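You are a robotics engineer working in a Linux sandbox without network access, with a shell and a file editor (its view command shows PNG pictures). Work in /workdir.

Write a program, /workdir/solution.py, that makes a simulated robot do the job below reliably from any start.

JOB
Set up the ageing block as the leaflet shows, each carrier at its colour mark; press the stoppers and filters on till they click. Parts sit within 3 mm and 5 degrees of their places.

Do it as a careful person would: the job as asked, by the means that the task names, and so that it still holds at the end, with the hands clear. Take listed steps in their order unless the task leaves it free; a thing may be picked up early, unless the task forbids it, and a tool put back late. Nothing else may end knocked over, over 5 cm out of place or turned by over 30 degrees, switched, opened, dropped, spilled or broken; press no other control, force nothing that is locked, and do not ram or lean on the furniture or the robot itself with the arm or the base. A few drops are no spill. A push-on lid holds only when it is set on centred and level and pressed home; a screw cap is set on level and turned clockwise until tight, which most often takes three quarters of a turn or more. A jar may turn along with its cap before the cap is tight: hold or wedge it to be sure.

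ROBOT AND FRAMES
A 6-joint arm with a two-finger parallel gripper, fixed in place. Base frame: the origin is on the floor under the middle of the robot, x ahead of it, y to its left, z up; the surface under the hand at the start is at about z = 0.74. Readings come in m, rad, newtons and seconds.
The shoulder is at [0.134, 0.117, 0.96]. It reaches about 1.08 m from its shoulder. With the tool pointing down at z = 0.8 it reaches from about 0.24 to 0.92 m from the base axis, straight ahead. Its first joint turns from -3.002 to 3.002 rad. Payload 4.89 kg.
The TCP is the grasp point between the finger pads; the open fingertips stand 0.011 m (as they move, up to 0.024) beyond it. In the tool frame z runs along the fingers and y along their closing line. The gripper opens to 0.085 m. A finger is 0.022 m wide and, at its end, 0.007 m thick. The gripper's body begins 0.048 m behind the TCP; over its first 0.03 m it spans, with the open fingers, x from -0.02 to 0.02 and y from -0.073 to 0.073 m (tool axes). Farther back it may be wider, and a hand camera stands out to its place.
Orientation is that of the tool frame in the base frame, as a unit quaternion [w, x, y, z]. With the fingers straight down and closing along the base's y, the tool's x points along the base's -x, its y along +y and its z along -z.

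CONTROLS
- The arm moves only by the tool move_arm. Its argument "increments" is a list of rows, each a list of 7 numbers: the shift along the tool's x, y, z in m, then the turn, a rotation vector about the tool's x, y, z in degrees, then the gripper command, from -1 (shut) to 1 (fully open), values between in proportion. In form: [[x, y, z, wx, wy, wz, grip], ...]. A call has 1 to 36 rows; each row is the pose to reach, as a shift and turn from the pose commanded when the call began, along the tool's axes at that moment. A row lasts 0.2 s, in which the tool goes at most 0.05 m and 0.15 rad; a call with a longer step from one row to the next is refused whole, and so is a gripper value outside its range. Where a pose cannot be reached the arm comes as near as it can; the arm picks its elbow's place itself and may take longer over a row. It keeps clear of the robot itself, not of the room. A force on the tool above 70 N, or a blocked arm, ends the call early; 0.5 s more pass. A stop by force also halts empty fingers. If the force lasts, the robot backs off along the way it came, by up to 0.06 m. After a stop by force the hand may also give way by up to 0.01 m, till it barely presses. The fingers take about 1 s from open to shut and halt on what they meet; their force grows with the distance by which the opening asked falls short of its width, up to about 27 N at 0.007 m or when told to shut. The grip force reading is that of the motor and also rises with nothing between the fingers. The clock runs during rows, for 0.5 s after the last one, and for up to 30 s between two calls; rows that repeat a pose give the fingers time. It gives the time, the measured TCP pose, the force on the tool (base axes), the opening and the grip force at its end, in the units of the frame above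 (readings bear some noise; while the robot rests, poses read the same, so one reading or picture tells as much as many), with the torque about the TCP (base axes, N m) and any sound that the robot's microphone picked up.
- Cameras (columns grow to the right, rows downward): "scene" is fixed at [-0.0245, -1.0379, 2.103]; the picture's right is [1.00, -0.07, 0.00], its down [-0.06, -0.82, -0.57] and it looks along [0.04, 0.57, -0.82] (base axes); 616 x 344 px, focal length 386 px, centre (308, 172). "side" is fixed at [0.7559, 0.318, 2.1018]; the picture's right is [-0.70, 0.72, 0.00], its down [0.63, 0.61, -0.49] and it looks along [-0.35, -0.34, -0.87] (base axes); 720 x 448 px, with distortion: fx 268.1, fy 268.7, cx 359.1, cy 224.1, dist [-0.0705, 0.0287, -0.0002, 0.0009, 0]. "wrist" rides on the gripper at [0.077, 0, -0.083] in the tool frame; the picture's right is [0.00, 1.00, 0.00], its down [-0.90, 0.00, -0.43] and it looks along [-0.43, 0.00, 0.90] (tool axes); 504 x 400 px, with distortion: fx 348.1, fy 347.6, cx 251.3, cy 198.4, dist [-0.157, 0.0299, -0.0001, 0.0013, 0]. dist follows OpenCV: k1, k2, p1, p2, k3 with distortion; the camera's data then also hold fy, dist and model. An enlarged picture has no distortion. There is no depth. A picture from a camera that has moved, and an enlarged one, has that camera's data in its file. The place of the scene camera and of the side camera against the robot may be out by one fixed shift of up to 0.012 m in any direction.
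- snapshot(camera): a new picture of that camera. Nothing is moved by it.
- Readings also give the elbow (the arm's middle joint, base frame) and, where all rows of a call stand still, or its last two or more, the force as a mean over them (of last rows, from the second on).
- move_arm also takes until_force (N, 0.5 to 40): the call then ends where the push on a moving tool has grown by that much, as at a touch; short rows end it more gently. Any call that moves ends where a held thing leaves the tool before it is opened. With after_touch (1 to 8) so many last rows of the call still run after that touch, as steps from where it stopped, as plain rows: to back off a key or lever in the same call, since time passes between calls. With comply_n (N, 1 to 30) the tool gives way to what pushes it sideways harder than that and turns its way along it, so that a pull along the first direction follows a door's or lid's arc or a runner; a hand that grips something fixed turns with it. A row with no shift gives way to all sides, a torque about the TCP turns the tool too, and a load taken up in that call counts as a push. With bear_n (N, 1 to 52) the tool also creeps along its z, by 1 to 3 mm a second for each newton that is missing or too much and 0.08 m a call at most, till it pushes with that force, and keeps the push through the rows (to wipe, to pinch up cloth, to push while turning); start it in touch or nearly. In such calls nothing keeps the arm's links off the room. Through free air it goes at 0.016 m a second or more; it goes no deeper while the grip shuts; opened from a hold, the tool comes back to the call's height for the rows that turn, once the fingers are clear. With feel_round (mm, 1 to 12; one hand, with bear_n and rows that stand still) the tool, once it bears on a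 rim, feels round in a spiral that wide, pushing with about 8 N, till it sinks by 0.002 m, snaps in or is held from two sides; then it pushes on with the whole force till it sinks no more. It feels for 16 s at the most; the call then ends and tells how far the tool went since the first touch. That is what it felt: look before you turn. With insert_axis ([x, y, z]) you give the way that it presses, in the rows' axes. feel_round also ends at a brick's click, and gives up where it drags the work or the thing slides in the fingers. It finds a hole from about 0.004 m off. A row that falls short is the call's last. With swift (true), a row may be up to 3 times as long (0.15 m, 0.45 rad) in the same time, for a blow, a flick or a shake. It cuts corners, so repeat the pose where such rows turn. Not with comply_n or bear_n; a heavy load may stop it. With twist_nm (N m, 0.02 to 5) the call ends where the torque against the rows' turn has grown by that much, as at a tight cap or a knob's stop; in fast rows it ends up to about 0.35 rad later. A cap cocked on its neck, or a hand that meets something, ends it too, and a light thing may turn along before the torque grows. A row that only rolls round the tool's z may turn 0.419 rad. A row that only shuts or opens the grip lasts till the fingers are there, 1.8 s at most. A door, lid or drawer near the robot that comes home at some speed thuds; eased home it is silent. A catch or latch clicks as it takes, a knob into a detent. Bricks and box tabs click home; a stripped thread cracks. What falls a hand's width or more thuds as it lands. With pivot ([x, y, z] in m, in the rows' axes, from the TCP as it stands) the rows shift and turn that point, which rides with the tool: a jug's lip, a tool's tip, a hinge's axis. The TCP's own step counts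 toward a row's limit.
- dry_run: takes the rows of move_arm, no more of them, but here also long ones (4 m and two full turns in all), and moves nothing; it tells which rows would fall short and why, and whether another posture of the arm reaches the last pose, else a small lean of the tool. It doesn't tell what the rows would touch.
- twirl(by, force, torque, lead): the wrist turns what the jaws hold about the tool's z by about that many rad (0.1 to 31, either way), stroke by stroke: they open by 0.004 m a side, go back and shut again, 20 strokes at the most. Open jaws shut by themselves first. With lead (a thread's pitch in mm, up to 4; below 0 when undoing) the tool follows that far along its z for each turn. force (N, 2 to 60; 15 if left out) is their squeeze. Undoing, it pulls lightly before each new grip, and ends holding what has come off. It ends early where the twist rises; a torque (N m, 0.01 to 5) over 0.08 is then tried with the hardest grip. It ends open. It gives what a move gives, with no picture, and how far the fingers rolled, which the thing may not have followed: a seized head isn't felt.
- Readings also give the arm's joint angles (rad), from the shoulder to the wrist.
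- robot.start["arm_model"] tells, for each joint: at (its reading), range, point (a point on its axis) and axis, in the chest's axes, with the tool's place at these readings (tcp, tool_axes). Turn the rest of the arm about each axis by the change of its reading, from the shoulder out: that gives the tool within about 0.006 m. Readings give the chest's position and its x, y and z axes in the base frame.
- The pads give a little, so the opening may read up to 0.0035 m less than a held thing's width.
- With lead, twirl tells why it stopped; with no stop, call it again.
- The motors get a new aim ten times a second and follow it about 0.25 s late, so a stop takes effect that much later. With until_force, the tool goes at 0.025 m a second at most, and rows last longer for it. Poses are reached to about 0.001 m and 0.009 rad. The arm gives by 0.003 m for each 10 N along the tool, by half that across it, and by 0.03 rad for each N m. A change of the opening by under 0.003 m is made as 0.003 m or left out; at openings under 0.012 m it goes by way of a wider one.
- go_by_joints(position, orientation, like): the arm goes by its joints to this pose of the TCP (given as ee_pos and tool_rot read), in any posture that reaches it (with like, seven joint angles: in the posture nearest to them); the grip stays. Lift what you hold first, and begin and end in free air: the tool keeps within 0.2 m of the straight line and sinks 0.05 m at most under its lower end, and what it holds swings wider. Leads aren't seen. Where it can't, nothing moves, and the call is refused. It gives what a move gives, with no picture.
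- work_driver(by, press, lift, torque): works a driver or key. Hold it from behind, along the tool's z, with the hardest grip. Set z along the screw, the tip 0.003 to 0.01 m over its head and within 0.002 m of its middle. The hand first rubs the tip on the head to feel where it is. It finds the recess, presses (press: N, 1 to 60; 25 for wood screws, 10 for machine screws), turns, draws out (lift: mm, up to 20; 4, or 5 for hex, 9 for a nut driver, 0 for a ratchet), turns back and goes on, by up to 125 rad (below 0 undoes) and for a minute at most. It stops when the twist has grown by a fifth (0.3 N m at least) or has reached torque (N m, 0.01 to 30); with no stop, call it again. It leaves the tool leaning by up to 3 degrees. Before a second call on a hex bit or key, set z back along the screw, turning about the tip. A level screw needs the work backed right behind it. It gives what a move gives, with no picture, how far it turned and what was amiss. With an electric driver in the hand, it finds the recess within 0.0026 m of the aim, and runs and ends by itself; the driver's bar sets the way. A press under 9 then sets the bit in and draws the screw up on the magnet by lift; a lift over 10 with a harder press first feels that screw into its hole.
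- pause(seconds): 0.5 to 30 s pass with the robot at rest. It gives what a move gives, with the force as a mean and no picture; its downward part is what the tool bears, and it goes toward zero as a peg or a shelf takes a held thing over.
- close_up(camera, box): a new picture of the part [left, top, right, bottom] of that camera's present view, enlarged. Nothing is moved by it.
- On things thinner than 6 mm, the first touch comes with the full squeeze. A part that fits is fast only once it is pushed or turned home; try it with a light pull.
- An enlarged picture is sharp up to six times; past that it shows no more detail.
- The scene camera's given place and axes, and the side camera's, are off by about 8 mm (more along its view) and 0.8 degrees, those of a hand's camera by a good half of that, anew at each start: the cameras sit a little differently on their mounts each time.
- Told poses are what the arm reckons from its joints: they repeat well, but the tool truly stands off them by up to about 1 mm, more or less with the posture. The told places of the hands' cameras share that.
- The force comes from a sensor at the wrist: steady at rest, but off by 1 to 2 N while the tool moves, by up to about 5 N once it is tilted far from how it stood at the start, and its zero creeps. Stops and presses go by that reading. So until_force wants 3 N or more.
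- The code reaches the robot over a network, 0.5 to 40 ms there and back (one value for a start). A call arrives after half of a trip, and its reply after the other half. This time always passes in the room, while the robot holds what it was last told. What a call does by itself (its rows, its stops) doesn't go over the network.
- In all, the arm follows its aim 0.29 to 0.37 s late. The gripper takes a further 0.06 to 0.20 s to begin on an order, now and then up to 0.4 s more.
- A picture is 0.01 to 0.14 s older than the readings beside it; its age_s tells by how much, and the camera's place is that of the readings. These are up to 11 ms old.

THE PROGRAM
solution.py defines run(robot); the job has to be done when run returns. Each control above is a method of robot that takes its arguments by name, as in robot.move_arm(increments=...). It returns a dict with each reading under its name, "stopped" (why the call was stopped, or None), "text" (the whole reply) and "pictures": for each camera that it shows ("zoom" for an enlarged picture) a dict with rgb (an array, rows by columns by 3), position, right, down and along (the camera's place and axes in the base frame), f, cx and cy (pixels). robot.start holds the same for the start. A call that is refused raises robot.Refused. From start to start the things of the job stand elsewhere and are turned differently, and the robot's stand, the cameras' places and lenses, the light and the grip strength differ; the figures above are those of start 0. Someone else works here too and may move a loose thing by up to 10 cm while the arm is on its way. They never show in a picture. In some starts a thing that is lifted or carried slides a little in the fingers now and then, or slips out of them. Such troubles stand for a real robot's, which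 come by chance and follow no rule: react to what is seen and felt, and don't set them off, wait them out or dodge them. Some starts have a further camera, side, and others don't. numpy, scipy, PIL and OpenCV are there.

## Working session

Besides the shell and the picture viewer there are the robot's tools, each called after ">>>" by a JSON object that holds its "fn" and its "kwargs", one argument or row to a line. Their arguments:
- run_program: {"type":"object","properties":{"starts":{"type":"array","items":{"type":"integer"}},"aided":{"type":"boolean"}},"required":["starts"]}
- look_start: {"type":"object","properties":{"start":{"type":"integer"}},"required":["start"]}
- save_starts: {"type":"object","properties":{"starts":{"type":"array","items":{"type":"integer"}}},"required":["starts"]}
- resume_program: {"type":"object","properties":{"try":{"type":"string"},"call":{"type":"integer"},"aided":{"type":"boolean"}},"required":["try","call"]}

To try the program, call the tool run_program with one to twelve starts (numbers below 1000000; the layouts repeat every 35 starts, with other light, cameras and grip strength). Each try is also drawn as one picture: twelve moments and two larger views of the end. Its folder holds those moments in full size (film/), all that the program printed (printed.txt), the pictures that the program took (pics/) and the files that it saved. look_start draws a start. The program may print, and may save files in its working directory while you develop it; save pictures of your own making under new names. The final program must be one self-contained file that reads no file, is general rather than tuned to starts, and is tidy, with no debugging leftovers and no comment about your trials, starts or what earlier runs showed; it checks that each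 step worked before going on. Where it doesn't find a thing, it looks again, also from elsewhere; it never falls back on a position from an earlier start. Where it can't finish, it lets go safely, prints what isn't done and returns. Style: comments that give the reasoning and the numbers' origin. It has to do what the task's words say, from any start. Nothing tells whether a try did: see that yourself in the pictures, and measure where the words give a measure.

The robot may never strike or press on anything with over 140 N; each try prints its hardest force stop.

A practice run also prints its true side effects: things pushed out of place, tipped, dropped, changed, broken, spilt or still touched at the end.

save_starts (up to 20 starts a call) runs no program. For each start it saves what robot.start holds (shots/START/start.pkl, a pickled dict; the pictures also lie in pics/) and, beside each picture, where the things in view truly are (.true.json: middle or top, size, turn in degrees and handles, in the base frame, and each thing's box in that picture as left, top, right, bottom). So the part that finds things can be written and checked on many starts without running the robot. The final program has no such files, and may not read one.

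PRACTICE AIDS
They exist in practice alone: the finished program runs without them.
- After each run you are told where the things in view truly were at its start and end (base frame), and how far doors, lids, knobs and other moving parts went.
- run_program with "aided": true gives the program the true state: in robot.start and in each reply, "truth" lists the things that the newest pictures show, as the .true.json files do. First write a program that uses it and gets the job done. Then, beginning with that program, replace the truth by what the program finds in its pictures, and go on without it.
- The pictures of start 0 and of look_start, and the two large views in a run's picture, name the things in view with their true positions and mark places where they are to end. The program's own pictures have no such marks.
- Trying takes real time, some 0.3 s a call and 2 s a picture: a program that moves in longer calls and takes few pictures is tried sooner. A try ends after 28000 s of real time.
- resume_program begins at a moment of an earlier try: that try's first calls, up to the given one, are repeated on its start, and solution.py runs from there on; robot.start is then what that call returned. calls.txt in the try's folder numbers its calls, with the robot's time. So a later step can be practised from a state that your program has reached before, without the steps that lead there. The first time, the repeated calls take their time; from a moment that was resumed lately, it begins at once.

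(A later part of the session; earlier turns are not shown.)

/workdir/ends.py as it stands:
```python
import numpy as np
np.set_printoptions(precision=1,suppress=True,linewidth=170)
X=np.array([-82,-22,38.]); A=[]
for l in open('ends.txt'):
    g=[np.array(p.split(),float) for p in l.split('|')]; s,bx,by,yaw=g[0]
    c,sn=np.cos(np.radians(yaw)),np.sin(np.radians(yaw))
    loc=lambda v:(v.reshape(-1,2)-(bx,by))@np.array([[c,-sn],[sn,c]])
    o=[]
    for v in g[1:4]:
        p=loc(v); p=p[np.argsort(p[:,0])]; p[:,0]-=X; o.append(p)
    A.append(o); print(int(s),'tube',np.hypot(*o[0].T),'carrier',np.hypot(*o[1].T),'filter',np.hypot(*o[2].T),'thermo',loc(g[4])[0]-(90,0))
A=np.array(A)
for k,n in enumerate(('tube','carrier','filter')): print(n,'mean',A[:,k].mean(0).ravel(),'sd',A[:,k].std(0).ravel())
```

>>> {"fn": "run_program", "kwargs": {
  "starts": [7021,7022,7023,7024,7025,7026,7027]
}}

```text
start 7021: the program ran to its end; ended at 1123 s after 547 calls; force stops 0; side effects: none; picture: runs/058_start7021/film.png
truly, at the start (base frame, m): ageing block middle [0.827, 0.003, 0.768], turned -94.0 degrees; ageing tube middle [0.769, 0.264, 0.803], turned 154.0 degrees; specimen carrier middle [0.815, -0.267, 0.823], turned -90.0 degrees; ageing tube middle [0.694, 0.029, 0.795], turned -138.0 degrees; specimen carrier middle [0.815, -0.337, 0.823], turned -90.0 degrees; ageing tube middle [0.643, 0.094, 0.795], turned -152.0 degrees; specimen carrier middle [0.815, -0.197, 0.823], turned -90.0 degrees; dial thermometer middle [0.645, -0.256, 0.749], turned 170.0 degrees; bored stopper middle [0.647, 0.179, 0.754], turned -70.0 degrees; air filter middle [0.759, -0.423, 0.76], turned -9.0 degrees; bored stopper middle [0.642, 0.26, 0.754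], turned 168.0 degrees; air filter middle [0.894, -0.298, 0.752], turned 146.0 degrees; bored stopper middle [0.713, 0.095, 0.754], turned 159.0 degrees; air filter middle [0.867, -0.244, 0.752], turned 163.0 degrees; carrier board middle [0.77, -0.297, 0.759], turned -90.0 degrees
truly, at the end (base frame, m): ageing block middle [0.827, 0.003, 0.768], turned -94.0 degrees; ageing tube middle [0.829, 0.025, 0.807], turned 137.0 degrees; specimen carrier middle [0.833, 0.085, 0.831], turned -94.0 degrees; ageing tube middle [0.833, 0.085, 0.807], turned -133.0 degrees; specimen carrier middle [0.83, 0.026, 0.831], turned -93.0 degrees; ageing tube middle [0.825, -0.035, 0.807], turned -156.0 degrees; specimen carrier middle [0.825, -0.035, 0.831], turned -93.0 degrees; dial thermometer middle [0.822, -0.086, 0.795], turned 62.0 degrees; bored stopper middle [0.829, 0.025, 0.862], turned -75.0 degrees; air filter middle [0.833, 0.085, 0.906], turned 24.0 degrees; bored stopper middle [0.833, 0.085, 0.862], turned 154.0 degrees; air filter middle [0.825, -0.035, 0.906], turned -133.0 degrees; bored stopper middle [0.825, -0.035, 0.862], turned 147.0 degrees; air filter middle [0.83, 0.026, 0.906], turned -178.0 degrees; carrier board middle [0.77, -0.297, 0.759], turned -90.0 degrees
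truly, parts that move: brown kit box right lid wing turns from 90 (shut) to 0 (open) degrees: 0 at the start, 0 to 0 on the way, 0 at the end; brown kit box lid turns from 90 (shut) to 0 (open) degrees: 0 at the start, 0 to 0 on the way, 0 at the end; brown kit box right back ear turns from 90 (shut) to 0 (open) degrees: 0 at the start, 0 to 0 on the way, 0 at the end; brown kit box lid flap turns from 90 (shut) to 0 (open) degrees: 0 at the start, 0 to 0 on the way, 0 at the end
All is set up.

start 7022: the program ran to its end; ended at 1127 s after 548 calls; force stops 0; side effects: none; picture: runs/058_start7022/film.png
truly, at the start (base frame, m): ageing block middle [0.843, -0.164, 0.768], turned 87.0 degrees; ageing tube middle [0.88, 0.186, 0.795], turned 35.0 degrees; specimen carrier middle [0.815, -0.417, 0.823], turned -90.0 degrees; ageing tube middle [0.9, 0.065, 0.795], turned -41.0 degrees; specimen carrier middle [0.815, -0.487, 0.823], turned -90.0 degrees; ageing tube middle [0.642, 0.105, 0.795], turned -32.0 degrees; specimen carrier middle [0.815, -0.347, 0.823], turned -90.0 degrees; dial thermometer middle [0.92, -0.46, 0.749], turned 4.0 degrees; bored stopper middle [0.721, -0.067, 0.754], turned 120.0 degrees; air filter middle [0.638, -0.485, 0.752], turned 59.0 degrees; bored stopper middle [0.735, -0.139, 0.754], turned 158.0 degrees; air filter middle [0.819, -0.593, 0.752], turned 127.0 degrees; bored stopper middle [0.662, -0.13, 0.754], turned -167.0 degrees; air filter middle [0.872, -0.34, 0.752], turned 67.0 degrees; tube board middle [0.77, 0.112, 0.759], turned -90.0 degrees
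truly, at the end (base frame, m): ageing block middle [0.843, -0.164, 0.768], turned 87.0 degrees; ageing tube middle [0.846, -0.126, 0.807], turned 25.0 degrees; specimen carrier middle [0.839, -0.246, 0.831], turned 86.0 degrees; ageing tube middle [0.838, -0.246, 0.807], turned -59.0 degrees; specimen carrier middle [0.842, -0.187, 0.831], turned 86.0 degrees; ageing tube middle [0.842, -0.186, 0.807], turned -51.0 degrees; specimen carrier middle [0.847, -0.126, 0.831], turned 86.0 degrees; dial thermometer middle [0.849, -0.075, 0.795], turned 52.0 degrees; bored stopper middle [0.846, -0.126, 0.862], turned 117.0 degrees; air filter middle [0.839, -0.246, 0.906], turned 86.0 degrees; bored stopper middle [0.838, -0.246, 0.862], turned 155.0 degrees; air filter middle [0.847, -0.126, 0.906], turned 153.0 degrees; bored stopper middle [0.842, -0.186, 0.862], turned -164.0 degrees; air filter middle [0.842, -0.187, 0.906], turned 71.0 degrees; tube board middle [0.77, 0.112, 0.759], turned -90.0 degrees
truly, parts that move: brown kit box right lid wing turns from 90 (shut) to 0 (open) degrees: 0 at the start, 0 to 0 on the way, 0 at the end; brown kit box lid turns from 90 (shut) to 0 (open) degrees: 0 at the start, 0 to 0 on the way, 0 at the end; brown kit box lid flap turns from 90 (shut) to 0 (open) degrees: 0 at the start, 0 to 0 on the way, 0 at the end
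All is set up.

start 7023: the program ran to its end; ended at 1341 s after 695 calls; force stops 0; side effects: none; picture: runs/058_start7023/film.png
truly, at the start (base frame, m): ageing block middle [0.665, -0.315, 0.768], turned -128.0 degrees; ageing tube middle [0.688, -0.093, 0.803], turned -118.0 degrees; specimen carrier middle [0.423, -0.457, 0.823], turned -144.0 degrees; ageing tube middle [0.868, -0.218, 0.795], turned 64.0 degrees; specimen carrier middle [0.366, -0.497, 0.823], turned -144.0 degrees; ageing tube middle [0.821, 0.005, 0.803], turned -19.0 degrees; specimen carrier middle [0.48, -0.416, 0.823], turned -144.0 degrees; dial thermometer middle [0.375, -0.367, 0.757], turned -9.0 degrees; bored stopper middle [0.709, -0.008, 0.754], turned 175.0 degrees; air filter middle [0.421, -0.744, 0.752], turned 145.0 degrees; bored stopper middle [0.591, -0.183, 0.754], turned -180.0 degrees; air filter middle [0.471, -0.638, 0.752], turned 57.0 degrees; bored stopper middle [0.506, -0.301, 0.754], turned 28.0 degrees; air filter middle [0.565, -0.48, 0.752], turned 59.0 degrees; blue plug middle [0.241, -0.596, 0.746], turned -44.0 degrees; blue plug middle [0.216, -0.571, 0.746], turned -44.0 degrees
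truly, at the end (base frame, m): ageing block middle [0.665, -0.315, 0.768], turned -128.0 degrees; ageing tube middle [0.716, -0.251, 0.807], turned -126.0 degrees; specimen carrier middle [0.716, -0.251, 0.831], turned -127.0 degrees; ageing tube middle [0.679, -0.298, 0.807], turned 48.0 degrees; specimen carrier middle [0.678, -0.298, 0.831], turned -128.0 degrees; ageing tube middle [0.642, -0.345, 0.807], turned -58.0 degrees; specimen carrier middle [0.641, -0.346, 0.831], turned -128.0 degrees; dial thermometer middle [0.609, -0.385, 0.796], turned 53.0 degrees; bored stopper middle [0.716, -0.251, 0.862], turned 171.0 degrees; air filter middle [0.641, -0.346, 0.906], turned -176.0 degrees; bored stopper middle [0.679, -0.298, 0.862], turned 163.0 degrees; air filter middle [0.716, -0.251, 0.906], turned 93.0 degrees; bored stopper middle [0.642, -0.345, 0.862], turned 28.0 degrees; air filter middle [0.678, -0.298, 0.906], turned 73.0 degrees; blue plug middle [0.241, -0.596, 0.746], turned -44.0 degrees; blue plug middle [0.216, -0.571, 0.746], turned -44.0 degrees
truly, parts that move: brown kit box right lid wing turns from 90 (shut) to 0 (open) degrees: 0 at the start, 0 to 0 on the way, 0 at the end; brown kit box lid flap turns from 90 (shut) to 0 (open) degrees: 0 at the start, 0 to 0 on the way, 0 at the end
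thermometer for the small hole: the thermometer didn't come up (stopped in row 2: the held thing left the tool; the commanded pose is now the measured one)
tube for bore 3: the tube didn't come up (stopped in row 2: the held thing left the tool; the commanded pose is now the measured one)
filter for bore 2: the arm was stopped on its way (stopped in row 11: the held thing left the tool; the commanded pose is now the measured one)
All is set up.

start 7024: the program ran to its end; ended at 1177 s after 597 calls; force stops 0; side effects: none; picture: runs/058_start7024/film.png
truly, at the start (base frame, m): ageing block middle [0.76, -0.203, 0.768], turned -53.0 degrees; ageing tube middle [0.689, -0.007, 0.803], turned 97.0 degrees; specimen carrier middle [0.765, -0.467, 0.823], turned -90.0 degrees; ageing tube middle [0.592, -0.033, 0.795], turned 89.0 degrees; specimen carrier middle [0.765, -0.537, 0.823], turned -90.0 degrees; ageing tube middle [0.719, 0.057, 0.803], turned -30.0 degrees; specimen carrier middle [0.765, -0.397, 0.823], turned -90.0 degrees; dial thermometer middle [0.872, -0.51, 0.749], turned 114.0 degrees; bored stopper middle [0.741, 0.132, 0.762], turned -177.0 degrees; air filter middle [0.768, -0.682, 0.752], turned -16.0 degrees; bored stopper middle [0.615, 0.057, 0.754], turned -42.0 degrees; air filter middle [0.601, -0.638, 0.752], turned 12.0 degrees; bored stopper middle [0.586, 0.147, 0.754], turned -165.0 degrees; air filter middle [0.695, -0.377, 0.76], turned 64.0 degrees; tube board middle [0.735, 0.065, 0.759], turned -97.0 degrees; brown kit box lid flap middle [0.74, 0.227, 0.741], turned to 0.0 degrees (shut 90.0, open 0.0)
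truly, at the end (base frame, m): ageing block middle [0.76, -0.203, 0.768], turned -53.0 degrees; ageing tube middle [0.747, -0.186, 0.807], turned 88.0 degrees; specimen carrier middle [0.711, -0.138, 0.831], turned -53.0 degrees; ageing tube middle [0.782, -0.233, 0.807], turned 81.0 degrees; specimen carrier middle [0.747, -0.186, 0.831], turned -51.0 degrees; ageing tube middle [0.711, -0.138, 0.807], turned -49.0 degrees; specimen carrier middle [0.782, -0.234, 0.831], turned -54.0 degrees; dial thermometer middle [0.815, -0.275, 0.795], turned 89.0 degrees; bored stopper middle [0.711, -0.138, 0.862], turned 168.0 degrees; air filter middle [0.782, -0.234, 0.906], turned 6.0 degrees; bored stopper middle [0.747, -0.186, 0.862], turned -45.0 degrees; air filter middle [0.711, -0.138, 0.906], turned 4.0 degrees; bored stopper middle [0.782, -0.233, 0.862], turned 171.0 degrees; air filter middle [0.747, -0.186, 0.906], turned 79.0 degrees; tube board middle [0.735, 0.065, 0.759], turned -97.0 degrees; brown kit box lid flap middle [0.74, 0.227, 0.741], turned to 0.0 degrees (shut 90.0, open 0.0)
truly, parts that move: brown kit box lid flap turns from 90 (shut) to 0 (open) degrees: 0 at the start, 0 to 0 on the way, 0 at the end; brown kit box lid turns from 90 (shut) to 0 (open) degrees: 0 at the start, 0 to 0 on the way, 0 at the end; brown kit box right lid wing turns from 90 (shut) to 0 (open) degrees: 0 at the start, 0 to 0 on the way, 0 at the end
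filter for bore 1: the arm was stopped on its way (stopped in row 11: the held thing left the tool; the commanded pose is now the measured one)
All is set up.

start 7025: the program ran to its end; ended at 1306 s after 653 calls; force stops 0; side effects: none; picture: runs/058_start7025/film.png
truly, at the start (base frame, m): ageing block middle [0.823, -0.145, 0.768], turned -95.0 degrees; ageing tube middle [0.878, 0.063, 0.795], turned -18.0 degrees; specimen carrier middle [0.775, -0.405, 0.823], turned -93.0 degrees; ageing tube middle [0.695, 0.121, 0.803], turned 141.0 degrees; specimen carrier middle [0.771, -0.475, 0.823], turned -93.0 degrees; ageing tube middle [0.679, -0.053, 0.795], turned -91.0 degrees; specimen carrier middle [0.78, -0.335, 0.823], turned -93.0 degrees; dial thermometer middle [0.953, -0.535, 0.749], turned 156.0 degrees; bored stopper middle [0.875, 0.143, 0.756], turned 127.0 degrees; air filter middle [0.731, -0.411, 0.76], turned 61.0 degrees; bored stopper middle [0.642, 0.03, 0.754], turned -27.0 degrees; air filter middle [0.931, -0.436, 0.752], turned -147.0 degrees; bored stopper middle [0.658, -0.159, 0.754], turned 70.0 degrees; air filter middle [0.894, -0.325, 0.752], turned -150.0 degrees; brown kit box right lid wing middle [0.682, 0.377, 0.741], turned to 0.0 degrees (shut 90.0, open 0.0); brown kit box right back ear middle [0.672, 0.489, 0.741], turned to 0.0 degrees (shut 90.0, open 0.0)
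truly, at the end (base frame, m): ageing block middle [0.823, -0.145, 0.768], turned -95.0 degrees; ageing tube middle [0.82, -0.183, 0.807], turned -27.0 degrees; specimen carrier middle [0.831, -0.063, 0.831], turned -95.0 degrees; ageing tube middle [0.831, -0.063, 0.807], turned 132.0 degrees; specimen carrier middle [0.825, -0.122, 0.831], turned -93.0 degrees; ageing tube middle [0.825, -0.123, 0.807], turned -94.0 degrees; specimen carrier middle [0.819, -0.182, 0.831], turned -93.0 degrees; dial thermometer middle [0.815, -0.235, 0.795], turned 107.0 degrees; bored stopper middle [0.82, -0.183, 0.862], turned 54.0 degrees; air filter middle [0.825, -0.122, 0.906], turned 80.0 degrees; bored stopper middle [0.825, -0.123, 0.862], turned -42.0 degrees; air filter middle [0.82, -0.182, 0.906], turned -129.0 degrees; bored stopper middle [0.831, -0.063, 0.862], turned 99.0 degrees; air filter middle [0.831, -0.063, 0.906], turned -140.0 degrees; brown kit box right lid wing middle [0.682, 0.377, 0.741], turned to 0.0 degrees (shut 90.0, open 0.0); brown kit box right back ear middle [0.672, 0.489, 0.741], turned to 0.0 degrees (shut 90.0, open 0.0)
truly, parts that move: brown kit box right lid wing turns from 90 (shut) to 0 (open) degrees: 0 at the start, 0 to 0 on the way, 0 at the end; brown kit box right back ear turns from 90 (shut) to 0 (open) degrees: 0 at the start, 0 to 0 on the way, 0 at the end; brown kit box lid turns from 90 (shut) to 0 (open) degrees: 0 at the start, 0 to 0 on the way, 0 at the end; brown kit box lid flap turns from 90 (shut) to 0 (open) degrees: 0 at the start, 0 to 0 on the way, 0 at the end
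filter for bore 3: the fingers didn't get hold of the filter
All is set up.

start 7026: the program ran to its end; ended at 1066 s after 523 calls; force stops 0; side effects: none; picture: runs/058_start7026/film.png
truly, at the start (base frame, m): ageing block middle [0.702, -0.243, 0.768], turned -90.0 degrees; ageing tube middle [0.669, -0.052, 0.803], turned 114.0 degrees; specimen carrier middle [0.757, -0.538, 0.823], turned -89.0 degrees; ageing tube middle [0.543, 0.076, 0.795], turned 35.0 degrees; specimen carrier middle [0.758, -0.608, 0.823], turned -89.0 degrees; ageing tube middle [0.546, -0.135, 0.795], turned 13.0 degrees; specimen carrier middle [0.757, -0.468, 0.823], turned -89.0 degrees; dial thermometer middle [0.7, -0.444, 0.753], turned -17.0 degrees; bored stopper middle [0.531, -0.05, 0.754], turned -169.0 degrees; air filter middle [0.548, -0.469, 0.752], turned -47.0 degrees; bored stopper middle [0.58, -0.267, 0.754], turned 24.0 degrees; air filter middle [0.638, -0.588, 0.76], turned 76.0 degrees; bored stopper middle [0.815, -0.012, 0.754], turned 12.0 degrees; air filter middle [0.693, -0.583, 0.76], turned 151.0 degrees
truly, at the end (base frame, m): ageing block middle [0.702, -0.243, 0.768], turned -90.0 degrees; ageing tube middle [0.703, -0.281, 0.807], turned 100.0 degrees; specimen carrier middle [0.703, -0.161, 0.831], turned -90.0 degrees; ageing tube middle [0.703, -0.161, 0.807], turned 20.0 degrees; specimen carrier middle [0.702, -0.22, 0.831], turned -88.0 degrees; ageing tube middle [0.702, -0.22, 0.807], turned 15.0 degrees; specimen carrier middle [0.704, -0.281, 0.831], turned -89.0 degrees; dial thermometer middle [0.702, -0.333, 0.795], turned 112.0 degrees; bored stopper middle [0.703, -0.161, 0.862], turned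 -171.0 degrees; air filter middle [0.702, -0.22, 0.906], turned -24.0 degrees; bored stopper middle [0.702, -0.22, 0.862], turned 38.0 degrees; air filter middle [0.703, -0.161, 0.906], turned 107.0 degrees; bored stopper middle [0.703, -0.281, 0.862], turned -9.0 degrees; air filter middle [0.703, -0.281, 0.906], turned 166.0 degrees
truly, parts that move: brown kit box left lid wing turns from 90 (shut) to 0 (open) degrees: 0 at the start, 0 to 0 on the way, 0 at the end; brown kit box lid turns from 90 (shut) to 0 (open) degrees: 0 at the start, 0 to 0 on the way, 0 at the end; brown kit box lid flap turns from 90 (shut) to 0 (open) degrees: 0 at the start, 0 to 0 on the way, 0 at the end; brown kit box right lid wing turns from 90 (shut) to 0 (open) degrees: 0 at the start, 0 to 0 on the way, 0 at the end
All is set up.

start 7027: the program ran to its end; ended at 1075 s after 531 calls; force stops 0; side effects: none; picture: runs/058_start7027/film.png
truly, at the start (base frame, m): ageing block middle [0.255, 0.828, 0.768], turned -51.0 degrees; ageing tube middle [0.087, 0.924, 0.803], turned 89.0 degrees; specimen carrier middle [0.412, 0.6, 0.823], turned -45.0 degrees; ageing tube middle [0.038, 0.767, 0.795], turned -153.0 degrees; specimen carrier middle [0.461, 0.55, 0.823], turned -45.0 degrees; ageing tube middle [0.081, 0.694, 0.795], turned 106.0 degrees; specimen carrier middle [0.362, 0.649, 0.823], turned -45.0 degrees; dial thermometer middle [0.521, 0.62, 0.749], turned -167.0 degrees; bored stopper middle [-0.037, 0.955, 0.762], turned 49.0 degrees; air filter middle [0.648, 0.529, 0.752], turned -162.0 degrees; bored stopper middle [-0.103, 0.877, 0.754], turned 95.0 degrees; air filter middle [0.246, 0.516, 0.752], turned -22.0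 degrees; bored stopper middle [0.146, 0.768, 0.754], turned -87.0 degrees; air filter middle [0.305, 0.603, 0.76], turned 128.0 degrees
truly, at the end (base frame, m): ageing block middle [0.255, 0.828, 0.768], turned -51.0 degrees; ageing tube middle [0.279, 0.798, 0.807], turned 76.0 degrees; specimen carrier middle [0.203, 0.892, 0.831], turned -51.0 degrees; ageing tube middle [0.203, 0.892, 0.807], turned -166.0 degrees; specimen carrier middle [0.241, 0.845, 0.831], turned -50.0 degrees; ageing tube middle [0.241, 0.845, 0.807], turned 100.0 degrees; specimen carrier middle [0.279, 0.799, 0.831], turned -51.0 degrees; dial thermometer middle [0.311, 0.757, 0.796], turned -94.0 degrees; bored stopper middle [0.279, 0.798, 0.862], turned 28.0 degrees; air filter middle [0.203, 0.892, 0.906], turned -123.0 degrees; bored stopper middle [0.241, 0.845, 0.862], turned 74.0 degrees; air filter middle [0.241, 0.845, 0.906], turned -6.0 degrees; bored stopper middle [0.203, 0.892, 0.862], turned -82.0 degrees; air filter middle [0.279, 0.799, 0.906], turned 137.0 degrees
truly, parts that move: brown kit box lid flap turns from 90 (shut) to 0 (open) degrees: 0 at the start, 0 to 0 on the way, 0 at the end
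All is set up.
```

```bash
cd /workdir
cat >> ends.txt <<'E'
7021 827 3 -94 | 829 25 833 85 825 -35 | 833 85 830 26 825 -35 | 833 85 825 -35 830 26 | 822 -86
7022 843 -164 87 | 846 -126 838 -246 842 -186 | 839 -246 842 -187 847 -126 | 839 -246 847 -126 842 -187 | 849 -75
7023 665 -315 -128 | 716 -251 679 -298 642 -345 | 716 -251 678 -298 641 -346 | 641 -346 716 -251 678 -298 | 609 -385
7024 760 -203 -53 | 747 -186 782 -233 711 -138 | 711 -138 747 -186 782 -234 | 782 -234 711 -138 747 -186 | 815 -275
7025 823 -145 -95 | 820 -183 831 -63 825 -123 | 831 -63 825 -122 819 -182 | 825 -122 820 -182 831 -63 | 815 -235
7026 702 -243 -90 | 703 -281 703 -161 702 -220 | 703 -161 702 -220 704 -281 | 702 -220 703 -161 703 -281 | 702 -333
7027 255 828 -51 | 279 798 203 892 241 845 | 203 892 241 845 279 799 | 203 892 241 845 279 799 | 311 757
E
python3 ends.py | tail -10
```

```text
7021 tube [0.3 0.5 0.7] carrier [0.3 1.8 0.7] filter [0.3 1.8 0.7] thermo [-0.9  1.2]
7022 tube [0.7 0.2 1. ] carrier [0.3 1.  2. ] filter [0.3 1.  2. ] thermo [-0.8 -1.3]
7023 tube [0.8 0.6 0.4] carrier [0.8 0.6 1.2] filter [0.8 0.6 1.2] thermo [-0.4 -1. ]
7024 tube [0.6 0.6 0.9] carrier [0.6 0.6 1.1] filter [0.6 0.6 1.1] thermo [0.6 0.6]
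7025 tube [0.9 0.1 0.3] carrier [0.9 1.1 1.1] filter [0.9 1.1 0.9] thermo [ 0.4 -0.1]
7026 tube [1. 1. 1.] carrier [1. 1. 2.] filter [1. 1. 1.] thermo [ 0. -0.]
7027 tube [0.5 0.2 0.5] carrier [0.5 0.2 0.5] filter [0.5 0.2 0.5] thermo [ 0.4 -1.2]
tube mean [-0.1  0.4 -0.   0.1 -0.1  0.1] sd [0.7 0.8 0.6 0.6 0.6 0.7]
carrier mean [-0.1  0.6 -0.1  0.4 -0.2  0.3] sd [1.  0.9 0.8 0.8 0.8 0.9]
filter mean [-0.1  0.5 -0.1  0.4 -0.1  0.3] sd [0.9 0.9 0.7 0.8 0.7 0.9]
```

>>> {"fn": "run_program", "kwargs": {
  "starts": [7028,7029,7030,7031,7032,7033,7034]
}}

```text
start 7028: the program ran to its end; ended at 1086 s after 550 calls; force stops 0; side effects: none; picture: runs/059_start7028/film.png
truly, at the start (base frame, m): ageing block middle [0.857, -0.254, 0.768], turned -81.0 degrees; ageing tube middle [0.644, -0.182, 0.795], turned -7.0 degrees; specimen carrier middle [0.815, -0.517, 0.823], turned -90.0 degrees; ageing tube middle [0.721, -0.176, 0.795], turned 83.0 degrees; specimen carrier middle [0.815, -0.587, 0.823], turned -90.0 degrees; ageing tube middle [0.662, 0.056, 0.795], turned 51.0 degrees; specimen carrier middle [0.815, -0.447, 0.823], turned -90.0 degrees; dial thermometer middle [0.715, -0.441, 0.757], turned -126.0 degrees; bored stopper middle [0.639, -0.087, 0.754], turned -169.0 degrees; air filter middle [0.637, -0.592, 0.752], turned -49.0 degrees; bored stopper middle [0.679, -0.306, 0.754], turned 61.0 degrees; air filter middle [0.636, -0.516, 0.752], turned -104.0 degrees; bored stopper middle [0.907, -0.075, 0.754], turned 29.0 degrees; air filter middle [0.898, -0.636, 0.752], turned 50.0 degrees; tube board middle [0.77, 0.012, 0.759], turned -90.0 degrees; brown kit box lid flap middle [0.79, 0.177, 0.741], turned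 to 0.0 degrees (shut 90.0, open 0.0)
truly, at the end (base frame, m): ageing block middle [0.857, -0.254, 0.768], turned -81.0 degrees; ageing tube middle [0.855, -0.233, 0.807], turned -8.0 degrees; specimen carrier middle [0.846, -0.174, 0.831], turned -80.0 degrees; ageing tube middle [0.863, -0.292, 0.807], turned 75.0 degrees; specimen carrier middle [0.856, -0.233, 0.831], turned -81.0 degrees; ageing tube middle [0.846, -0.174, 0.807], turned 40.0 degrees; specimen carrier middle [0.863, -0.292, 0.831], turned -81.0 degrees; dial thermometer middle [0.871, -0.344, 0.796], turned 49.0 degrees; bored stopper middle [0.855, -0.233, 0.862], turned 176.0 degrees; air filter middle [0.856, -0.233, 0.906], turned -18.0 degrees; bored stopper middle [0.846, -0.174, 0.862], turned 79.0 degrees; air filter middle [0.846, -0.174, 0.906], turned -73.0 degrees; bored stopper middle [0.863, -0.292, 0.862], turned 14.0 degrees; air filter middle [0.863, -0.292, 0.906], turned 96.0 degrees; tube board middle [0.77, 0.012, 0.759], turned -90.0 degrees; brown kit box lid flap middle [0.79, 0.177, 0.741], turned to 0.0 degrees (shut 90.0, open 0.0)
truly, parts that move: brown kit box lid flap turns from 90 (shut) to 0 (open) degrees: 0 at the start, 0 to 0 on the way, 0 at the end; brown kit box lid turns from 90 (shut) to 0 (open) degrees: 0 at the start, 0 to 0 on the way, 0 at the end; brown kit box right lid wing turns from 90 (shut) to 0 (open) degrees: 0 at the start, 0 to 0 on the way, 0 at the end; brown kit box right back ear turns from 90 (shut) to 0 (open) degrees: 0 at the start, 0 to 0 on the way, 0 at the end
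All is set up.

start 7029: the program ran to its end; ended at 1102 s after 559 calls; force stops 0; side effects: none; picture: runs/059_start7029/film.png
truly, at the start (base frame, m): ageing block middle [0.791, -0.161, 0.768], turned -96.0 degrees; ageing tube middle [0.844, 0.071, 0.795], turned -84.0 degrees; specimen carrier middle [0.765, -0.417, 0.823], turned -90.0 degrees; ageing tube middle [0.604, -0.111, 0.795], turned 71.0 degrees; specimen carrier middle [0.765, -0.487, 0.823], turned -90.0 degrees; ageing tube middle [0.664, -0.05, 0.795], turned -172.0 degrees; specimen carrier middle [0.765, -0.347, 0.823], turned -90.0 degrees; dial thermometer middle [0.62, -0.585, 0.753], turned -64.0 degrees; bored stopper middle [0.671, -0.113, 0.754], turned 133.0 degrees; air filter middle [0.771, -0.655, 0.752], turned 19.0 degrees; bored stopper middle [0.606, -0.174, 0.754], turned 81.0 degrees; air filter middle [0.907, -0.467, 0.752], turned 60.0 degrees; bored stopper middle [0.682, -0.245, 0.754], turned 12.0 degrees; air filter middle [0.847, -0.394, 0.752], turned -41.0 degrees
truly, at the end (base frame, m): ageing block middle [0.791, -0.161, 0.768], turned -96.0 degrees; ageing tube middle [0.793, -0.139, 0.807], turned -101.0 degrees; specimen carrier middle [0.799, -0.081, 0.831], turned -96.0 degrees; ageing tube middle [0.788, -0.2, 0.807], turned 69.0 degrees; specimen carrier middle [0.793, -0.139, 0.831], turned -95.0 degrees; ageing tube middle [0.799, -0.08, 0.807], turned -170.0 degrees; specimen carrier middle [0.788, -0.201, 0.831], turned -95.0 degrees; dial thermometer middle [0.783, -0.25, 0.795], turned -20.0 degrees; bored stopper middle [0.799, -0.08, 0.862], turned 145.0 degrees; air filter middle [0.788, -0.2, 0.906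], turned 43.0 degrees; bored stopper middle [0.793, -0.139, 0.862], turned 85.0 degrees; air filter middle [0.793, -0.139, 0.906], turned 77.0 degrees; bored stopper middle [0.788, -0.2, 0.862], turned 3.0 degrees; air filter middle [0.799, -0.081, 0.906], turned -25.0 degrees
truly, parts that move: brown kit box lid turns from 90 (shut) to 0 (open) degrees: 0 at the start, 0 to 0 on the way, 0 at the end; brown kit box right lid wing turns from 90 (shut) to 0 (open) degrees: 0 at the start, 0 to 0 on the way, 0 at the end; brown kit box lid flap turns from 90 (shut) to 0 (open) degrees: 0 at the start, 0 to 0 on the way, 0 at the end
All is set up.

start 7030: the program ran to its end; ended at 1253 s after 620 calls; force stops 0; side effects: none; picture: runs/059_start7030/film.png
truly, at the start (base frame, m): ageing block middle [0.841, -0.15, 0.768], turned -85.0 degrees; ageing tube middle [0.664, 0.146, 0.795], turned -131.0 degrees; specimen carrier middle [0.815, -0.417, 0.823], turned -90.0 degrees; ageing tube middle [0.955, 0.078, 0.756], turned -87.0 degrees; specimen carrier middle [0.815, -0.487, 0.823], turned -90.0 degrees; ageing tube middle [0.741, 0.063, 0.803], turned 28.0 degrees; specimen carrier middle [0.815, -0.347, 0.823], turned -90.0 degrees; dial thermometer middle [0.705, -0.435, 0.755], turned 76.0 degrees; bored stopper middle [0.647, -0.041, 0.754], turned -170.0 degrees; air filter middle [0.657, -0.557, 0.752], turned -44.0 degrees; bored stopper middle [0.721, -0.184, 0.754], turned -110.0 degrees; air filter middle [0.83, -0.639, 0.752], turned -21.0 degrees; bored stopper middle [0.724, -0.277, 0.754], turned 165.0 degrees; air filter middle [0.771, -0.376, 0.76], turned 73.0 degrees
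truly, at the end (base frame, m): ageing block middle [0.841, -0.15, 0.768], turned -85.0 degrees; ageing tube middle [0.835, -0.068, 0.807], turned -149.0 degrees; specimen carrier middle [0.836, -0.068, 0.831], turned -86.0 degrees; ageing tube middle [0.844, -0.188, 0.807], turned -78.0 degrees; specimen carrier middle [0.84, -0.129, 0.831], turned -85.0 degrees; ageing tube middle [0.84, -0.128, 0.807], turned 19.0 degrees; specimen carrier middle [0.844, -0.188, 0.831], turned -85.0 degrees; dial thermometer middle [0.848, -0.239, 0.795], turned 72.0 degrees; bored stopper middle [0.835, -0.068, 0.862], turned -175.0 degrees; air filter middle [0.836, -0.068, 0.906], turned -9.0 degrees; bored stopper middle [0.844, -0.188, 0.862], turned -103.0 degrees; air filter middle [0.844, -0.188, 0.906], turned 7.0 degrees; bored stopper middle [0.84, -0.128, 0.862], turned -176.0 degrees; air filter middle [0.84, -0.129, 0.906], turned 85.0 degrees
truly, parts that move: brown kit box right lid wing turns from 90 (shut) to 0 (open) degrees: 0 at the start, 0 to 0 on the way, 0 at the end; brown kit box lid turns from 90 (shut) to 0 (open) degrees: 0 at the start, 0 to 0 on the way, 0 at the end; brown kit box lid flap turns from 90 (shut) to 0 (open) degrees: 0 at the start, 0 to 0 on the way, 0 at the end
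stopper for bore 2: the fingers didn't get hold of the stopper
All is set up.

start 7031: the program ran to its end; ended at 1119 s after 553 calls; force stops 0; side effects: none; picture: runs/059_start7031/film.png
truly, at the start (base frame, m): ageing block middle [0.714, -0.114, 0.768], turned -164.0 degrees; ageing tube middle [0.672, 0.062, 0.803], turned -85.0 degrees; specimen carrier middle [0.745, -0.392, 0.823], turned -93.0 degrees; ageing tube middle [0.825, 0.107, 0.795], turned 147.0 degrees; specimen carrier middle [0.741, -0.462, 0.823], turned -93.0 degrees; ageing tube middle [0.765, 0.042, 0.803], turned -90.0 degrees; specimen carrier middle [0.749, -0.322, 0.823], turned -93.0 degrees; dial thermometer middle [0.945, -0.478, 0.749], turned 18.0 degrees; bored stopper middle [0.599, 0.076, 0.754], turned -32.0 degrees; air filter middle [0.846, -0.379, 0.752], turned -110.0 degrees; bored stopper middle [0.832, 0.027, 0.754], turned -52.0 degrees; air filter middle [0.75, -0.607, 0.752], turned 105.0 degrees; bored stopper middle [0.704, 0.136, 0.762], turned -106.0 degrees; air filter middle [0.63, -0.39, 0.76], turned 153.0 degrees; tube board middle [0.72, 0.112, 0.759], turned -90.0 degrees; brown kit box lid flap middle [0.74, 0.277, 0.741], turned to 0.0 degrees (shut 90.0, open 0.0)
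truly, at the end (base frame, m): ageing block middle [0.714, -0.114, 0.768], turned -164.0 degrees; ageing tube middle [0.735, -0.108, 0.807], turned -98.0 degrees; specimen carrier middle [0.793, -0.093, 0.831], turned -163.0 degrees; ageing tube middle [0.678, -0.125, 0.807], turned 127.0 degrees; specimen carrier middle [0.735, -0.109, 0.831], turned -163.0 degrees; ageing tube middle [0.793, -0.092, 0.807], turned -97.0 degrees; specimen carrier middle [0.679, -0.125, 0.831], turned -163.0 degrees; dial thermometer middle [0.629, -0.139, 0.796], turned 26.0 degrees; bored stopper middle [0.678, -0.125, 0.862], turned -44.0 degrees; air filter middle [0.735, -0.108, 0.906], turned -93.0 degrees; bored stopper middle [0.735, -0.108, 0.862], turned -56.0 degrees; air filter middle [0.679, -0.125, 0.906], turned 128.0 degrees; bored stopper middle [0.793, -0.092, 0.862], turned -128.0 degrees; air filter middle [0.793, -0.093, 0.906], turned 176.0 degrees; tube board middle [0.72, 0.112, 0.759], turned -90.0 degrees; brown kit box lid flap middle [0.74, 0.277, 0.741], turned to 0.0 degrees (shut 90.0, open 0.0)
truly, parts that move: brown kit box lid flap turns from 90 (shut) to 0 (open) degrees: 0 at the start, 0 to 0 on the way, 0 at the end; brown kit box lid turns from 90 (shut) to 0 (open) degrees: 0 at the start, 0 to 0 on the way, 0 at the end; brown kit box right lid wing turns from 90 (shut) to 0 (open) degrees: 0 at the start, 0 to 0 on the way, 0 at the end; brown kit box right back ear turns from 90 (shut) to 0 (open) degrees: 0 at the start, 0 to 0 on the way, 0 at the end
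All is set up.

start 7032: the program ran to its end; ended at 1078 s after 545 calls; force stops 0; side effects: none; picture: runs/059_start7032/film.png
truly, at the start (base frame, m): ageing block middle [0.791, 0.019, 0.768], turned -175.0 degrees; ageing tube middle [0.793, 0.21, 0.795], turned -74.0 degrees; specimen carrier middle [0.815, -0.167, 0.823], turned -90.0 degrees; ageing tube middle [0.663, 0.348, 0.795], turned 142.0 degrees; specimen carrier middle [0.815, -0.237, 0.823], turned -90.0 degrees; ageing tube middle [0.699, 0.234, 0.795], turned 143.0 degrees; specimen carrier middle [0.815, -0.097, 0.823], turned -90.0 degrees; dial thermometer middle [0.956, -0.226, 0.749], turned -5.0 degrees; bored stopper middle [0.705, 0.177, 0.754], turned -86.0 degrees; air filter middle [0.865, -0.25, 0.752], turned 177.0 degrees; bored stopper middle [0.851, 0.178, 0.754], turned 79.0 degrees; air filter middle [1.018, -0.202, 0.752], turned 101.0 degrees; bored stopper middle [0.642, 0.167, 0.754], turned 38.0 degrees; air filter middle [0.642, -0.156, 0.752], turned -144.0 degrees; blue plug middle [0.706, -0.401, 0.746], turned 1.0 degrees; blue plug middle [0.742, -0.401, 0.746], turned 1.0 degrees
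truly, at the end (base frame, m): ageing block middle [0.791, 0.019, 0.768], turned -175.0 degrees; ageing tube middle [0.813, 0.02, 0.807], turned -87.0 degrees; specimen carrier middle [0.873, 0.025, 0.831], turned -177.0 degrees; ageing tube middle [0.754, 0.016, 0.807], turned 110.0 degrees; specimen carrier middle [0.813, 0.02, 0.831], turned -175.0 degrees; ageing tube middle [0.872, 0.025, 0.807], turned 127.0 degrees; specimen carrier middle [0.754, 0.016, 0.831], turned -176.0 degrees; dial thermometer middle [0.702, 0.013, 0.795], turned -79.0 degrees; bored stopper middle [0.754, 0.016, 0.862], turned -96.0 degrees; air filter middle [0.813, 0.02, 0.906], turned -171.0 degrees; bored stopper middle [0.872, 0.025, 0.862], turned 65.0 degrees; air filter middle [0.754, 0.016, 0.906], turned 113.0 degrees; bored stopper middle [0.813, 0.02, 0.862], turned 27.0 degrees; air filter middle [0.873, 0.025, 0.906], turned -125.0 degrees; blue plug middle [0.706, -0.401, 0.746], turned 1.0 degrees; blue plug middle [0.742, -0.401, 0.746], turned 1.0 degrees
truly, parts that move: brown kit box right lid wing turns from 90 (shut) to 0 (open) degrees: 0 at the start, 0 to 0 on the way, 0 at the end; brown kit box lid flap turns from 90 (shut) to 0 (open) degrees: 0 at the start, 0 to 0 on the way, 0 at the end
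All is set up.

start 7033: the program ran to its end; ended at 1112 s after 540 calls; force stops 0; side effects: none; picture: runs/059_start7033/film.png
truly, at the start (base frame, m): ageing block middle [0.32, 0.756, 0.768], turned -42.0 degrees; ageing tube middle [0.004, 0.76, 0.795], turned -64.0 degrees; specimen carrier middle [0.517, 0.542, 0.823], turned -50.0 degrees; ageing tube middle [0.191, 0.692, 0.795], turned -95.0 degrees; specimen carrier middle [0.562, 0.489, 0.823], turned -50.0 degrees; ageing tube middle [0.063, 0.837, 0.803], turned 136.0 degrees; specimen carrier middle [0.472, 0.596, 0.823], turned -50.0 degrees; dial thermometer middle [0.404, 0.369, 0.749], turned -157.0 degrees; bored stopper middle [-0.068, 0.835, 0.754], turned -152.0 degrees; air filter middle [0.692, 0.484, 0.752], turned 107.0 degrees; bored stopper middle [0.281, 0.547, 0.754], turned 81.0 degrees; air filter middle [0.434, 0.52, 0.76], turned -73.0 degrees; bored stopper middle [0.312, 0.611, 0.754], turned -106.0 degrees; air filter middle [0.39, 0.494, 0.76], turned 68.0 degrees; tube board middle [0.076, 0.871, 0.759], turned -45.0 degrees
truly, at the end (base frame, m): ageing block middle [0.321, 0.757, 0.768], turned -42.0 degrees; ageing tube middle [0.305, 0.772, 0.807], turned -84.0 degrees; specimen carrier middle [0.261, 0.812, 0.831], turned -42.0 degrees; ageing tube middle [0.26, 0.812, 0.807], turned -101.0 degrees; specimen carrier middle [0.306, 0.772, 0.831], turned -42.0 degrees; ageing tube middle [0.349, 0.731, 0.807], turned 109.0 degrees; specimen carrier middle [0.348, 0.732, 0.831], turned -42.0 degrees; dial thermometer middle [0.386, 0.696, 0.796], turned 137.0 degrees; bored stopper middle [0.26, 0.812, 0.862], turned -177.0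 degrees; air filter middle [0.306, 0.772, 0.906], turned 140.0 degrees; bored stopper middle [0.305, 0.772, 0.862], turned 85.0 degrees; air filter middle [0.348, 0.731, 0.906], turned -55.0 degrees; bored stopper middle [0.349, 0.731, 0.862], turned -102.0 degrees; air filter middle [0.261, 0.812, 0.906], turned 93.0 degrees; tube board middle [0.076, 0.871, 0.759], turned -45.0 degrees
truly, parts that move: brown kit box lid flap turns from 90 (shut) to 0 (open) degrees: 0 at the start, 0 to 0 on the way, 0 at the end
All is set up.

start 7034: the program ran to its end; ended at 1222 s after 615 calls; force stops 0; side effects: none; picture: runs/059_start7034/film.png
truly, at the start (base frame, m): ageing block middle [0.805, -0.147, 0.768], turned -99.0 degrees; ageing tube middle [0.593, 0.005, 0.795], turned 140.0 degrees; specimen carrier middle [0.749, -0.421, 0.823], turned -89.0 degrees; ageing tube middle [0.688, 0.127, 0.803], turned 129.0 degrees; specimen carrier middle [0.75, -0.491, 0.823], turned -89.0 degrees; ageing tube middle [0.641, -0.234, 0.795], turned -165.0 degrees; specimen carrier middle [0.748, -0.351, 0.823], turned -89.0 degrees; dial thermometer middle [0.634, -0.588, 0.752], turned -137.0 degrees; bored stopper middle [0.682, 0.048, 0.762], turned 7.0 degrees; air filter middle [0.577, -0.426, 0.751], turned 24.0 degrees; bored stopper middle [0.852, 0.072, 0.754], turned 46.0 degrees; air filter middle [0.833, -0.565, 0.752], turned -95.0 degrees; bored stopper middle [0.642, -0.155, 0.754], turned 11.0 degrees; air filter middle [0.843, -0.412, 0.752], turned -156.0 degrees; tube board middle [0.72, 0.112, 0.759], turned -90.0 degrees
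truly, at the end (base frame, m): ageing block middle [0.805, -0.147, 0.768], turned -99.0 degrees; ageing tube middle [0.809, -0.126, 0.807], turned 132.0 degrees; specimen carrier middle [0.819, -0.066, 0.831], turned -99.0 degrees; ageing tube middle [0.819, -0.067, 0.807], turned 113.0 degrees; specimen carrier middle [0.809, -0.126, 0.831], turned -99.0 degrees; ageing tube middle [0.799, -0.185, 0.807], turned -153.0 degrees; specimen carrier middle [0.8, -0.185, 0.831], turned -99.0 degrees; dial thermometer middle [0.79, -0.236, 0.796], turned -125.0 degrees; bored stopper middle [0.809, -0.126, 0.862], turned -11.0 degrees; air filter middle [0.809, -0.126, 0.906], turned 173.0 degrees; bored stopper middle [0.799, -0.185, 0.862], turned -1.0 degrees; air filter middle [0.8, -0.185, 0.906], turned -48.0 degrees; bored stopper middle [0.819, -0.067, 0.862], turned 23.0 degrees; air filter middle [0.819, -0.066, 0.906], turned -136.0 degrees; tube board middle [0.72, 0.112, 0.759], turned -90.0 degrees
truly, parts that move: brown kit box lid turns from 90 (shut) to 0 (open) degrees: 0 at the start, 0 to 0 on the way, 0 at the end; brown kit box right lid wing turns from 90 (shut) to 0 (open) degrees: 0 at the start, 0 to 0 on the way, 0 at the end; brown kit box lid flap turns from 90 (shut) to 0 (open) degrees: 0 at the start, 0 to 0 on the way, 0 at the end
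filter for bore 1: the filter is no longer where it was
All is set up.
```

```bash
cd /workdir
cat >> ends.txt <<'E'
7028 857 -254 -81 | 855 -233 863 -292 846 -174 | 846 -174 856 -233 863 -292 | 856 -233 846 -174 863 -292 | 871 -344
7029 791 -161 -96 | 793 -139 788 -200 799 -80 | 799 -81 793 -139 788 -201 | 788 -200 793 -139 799 -81 | 783 -250
7030 841 -150 -85 | 835 -68 844 -188 840 -128 | 836 -68 840 -129 844 -188 | 836 -68 844 -188 840 -129 | 848 -239
7031 714 -114 -164 | 735 -108 678 -125 793 -92 | 793 -93 735 -109 679 -125 | 735 -108 679 -125 793 -93 | 629 -139
7032 791 19 -175 | 813 20 754 16 872 25 | 873 25 813 20 754 16 | 813 20 754 16 873 25 | 702 13
7033 321 757 -42 | 305 772 260 812 349 731 | 261 812 306 772 348 732 | 306 772 348 731 261 812 | 386 696
7034 805 -147 -99 | 809 -126 819 -67 799 -185 | 819 -66 809 -126 800 -185 | 809 -126 800 -185 819 -66 | 790 -236
E
python3 ends.py | tail -10; md5sum solution.py final_055.py runs/059_start7034/solution.py; cat runs/05[5-9]_start70*/printed.txt | sed -E 's/^[a-z]+ for [a-z0-9 ]+: //; s/\(stopped.*//; s/the (stopper|filter|tube|carrier|thermometer)/the X/' | sort | uniq -c; grep -l 'left the tool' runs/05[5-9]_start70*/printed.txt | wc -l; ls runs/059_start7034/pics | tail -8
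```

```text
7028 tube [2.1 1.6 0.5] carrier [2.1 2.5 0.5] filter [2.1 2.5 0.5] thermo [ 1.1 -0.3]
7029 tube [0.8 0.3 1.6] carrier [1.7 0.3 2.4] filter [1.7 0.3 1.6] thermo [-0.7  1.3]
7030 tube [1.2 0.9 0.3] carrier [2.2 1.3 0.3] filter [2.2 1.3 0.3] thermo [-0.7 -0.8]
7031 tube [0.6 0.2 0.7] carrier [1.6 1.1 1.6] filter [1.6 0.2 1.6] thermo [-1.4  0.6]
7032 tube [1.3 0.9 0.9] carrier [1.2 0.9 0.9] filter [1.2 0.9 0.9] thermo [-0.8 -1.8]
7033 tube [0.1 0.4 0.6] carrier [0.9 1.4 1.3] filter [0.9 1.4 1.4] thermo [-0.9 -1.8]
7034 tube [1.5 0.9 0.5] carrier [1.2 0.9 1.1] filter [1.2 0.9 1.1] thermo [ 0.3 -0.9]
tube mean [-0.1  0.5  0.   0.2 -0.   0.1] sd [0.7 0.8 0.6 0.6 0.6 0.7]
carrier mean [-0.   0.7 -0.   0.5 -0.2  0.3] sd [0.9 0.9 0.8 0.8 0.8 0.9]
filter mean [-0.   0.6  0.   0.4 -0.1  0.3] sd [0.9 0.9 0.7 0.8 0.7 0.9]
7c9184cd5fbb5b93600f91e2944fb48d  solution.py
7c9184cd5fbb5b93600f91e2944fb48d  final_055.py
7c9184cd5fbb5b93600f91e2944fb48d  runs/059_start7034/solution.py
     35 All is set up.
      7 the X didn't come up 
      4 the X is no longer where it was
      4 the arm was stopped on its way 
      4 the fingers didn't get hold of the X
6
653_zoom.json
653_zoom.png
664_zoom.json
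664_zoom.png
666_zoom.json
666_zoom.png
668_zoom.json
668_zoom.png
```

```bash
cd /workdir && grep -c '' runs/05[5-9]_start70*/printed.txt | grep -v ':1$'; grep -il thud runs/05[5-9]_start70*/calls.txt | wc -l; python3 - <<'E'
import cv2,glob,numpy as np
ims=[]
for d in ('059_start7034','059_start7030','058_start7023','057_start7015'):
    fs=sorted(glob.glob(f'runs/{d}/pics/*_zoom.png'))
    row=[cv2.resize(cv2.imread(f),(378,300)) for f in fs[-3:]]
    ims.append(np.hstack(row))
cv2.imwrite('pics/m.png',np.vstack(ims))
E
```

```text
runs/055_start7000/printed.txt:2
runs/055_start7002/printed.txt:2
runs/056_start7008/printed.txt:4
runs/056_start7013/printed.txt:3
runs/057_start7015/printed.txt:4
runs/057_start7017/printed.txt:2
runs/057_start7019/printed.txt:2
runs/058_start7023/printed.txt:4
runs/058_start7024/printed.txt:2
runs/058_start7025/printed.txt:2
runs/059_start7030/printed.txt:2
runs/059_start7034/printed.txt:2
0
```

View /workdir/runs/059_start7034/film.png

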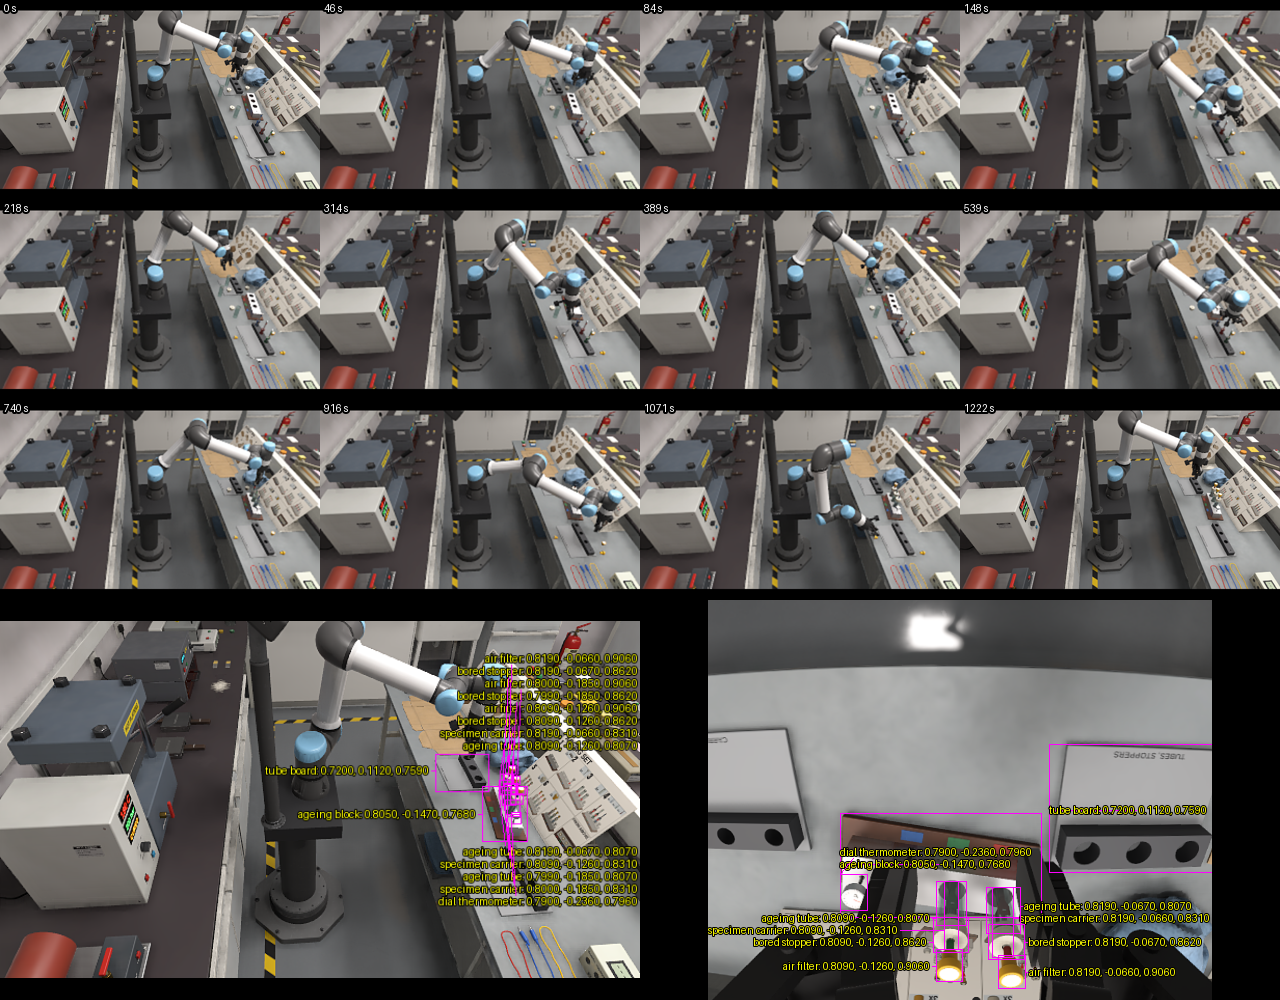

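```bash
cd /workdir && python3 - <<'E'
import cv2,glob,json,numpy as np
ims=[]
for d in ('059_start7034','059_start7030','057_start7015'):
    # the last overview pictures that show marks and carriers together
    fs=sorted(glob.glob(f'runs/{d}/pics/*_zoom.png'))
    row=[cv2.resize(cv2.imread(f),(252,200)) for f in fs[-18:][::-1] ][:18]
    pick=[row[k] for k in (0,1,6,7,12,13)]
    ims.append(np.hstack(pick))
cv2.imwrite('pics/m2.png',np.vstack(ims))
E
```

```text
(no output)
```

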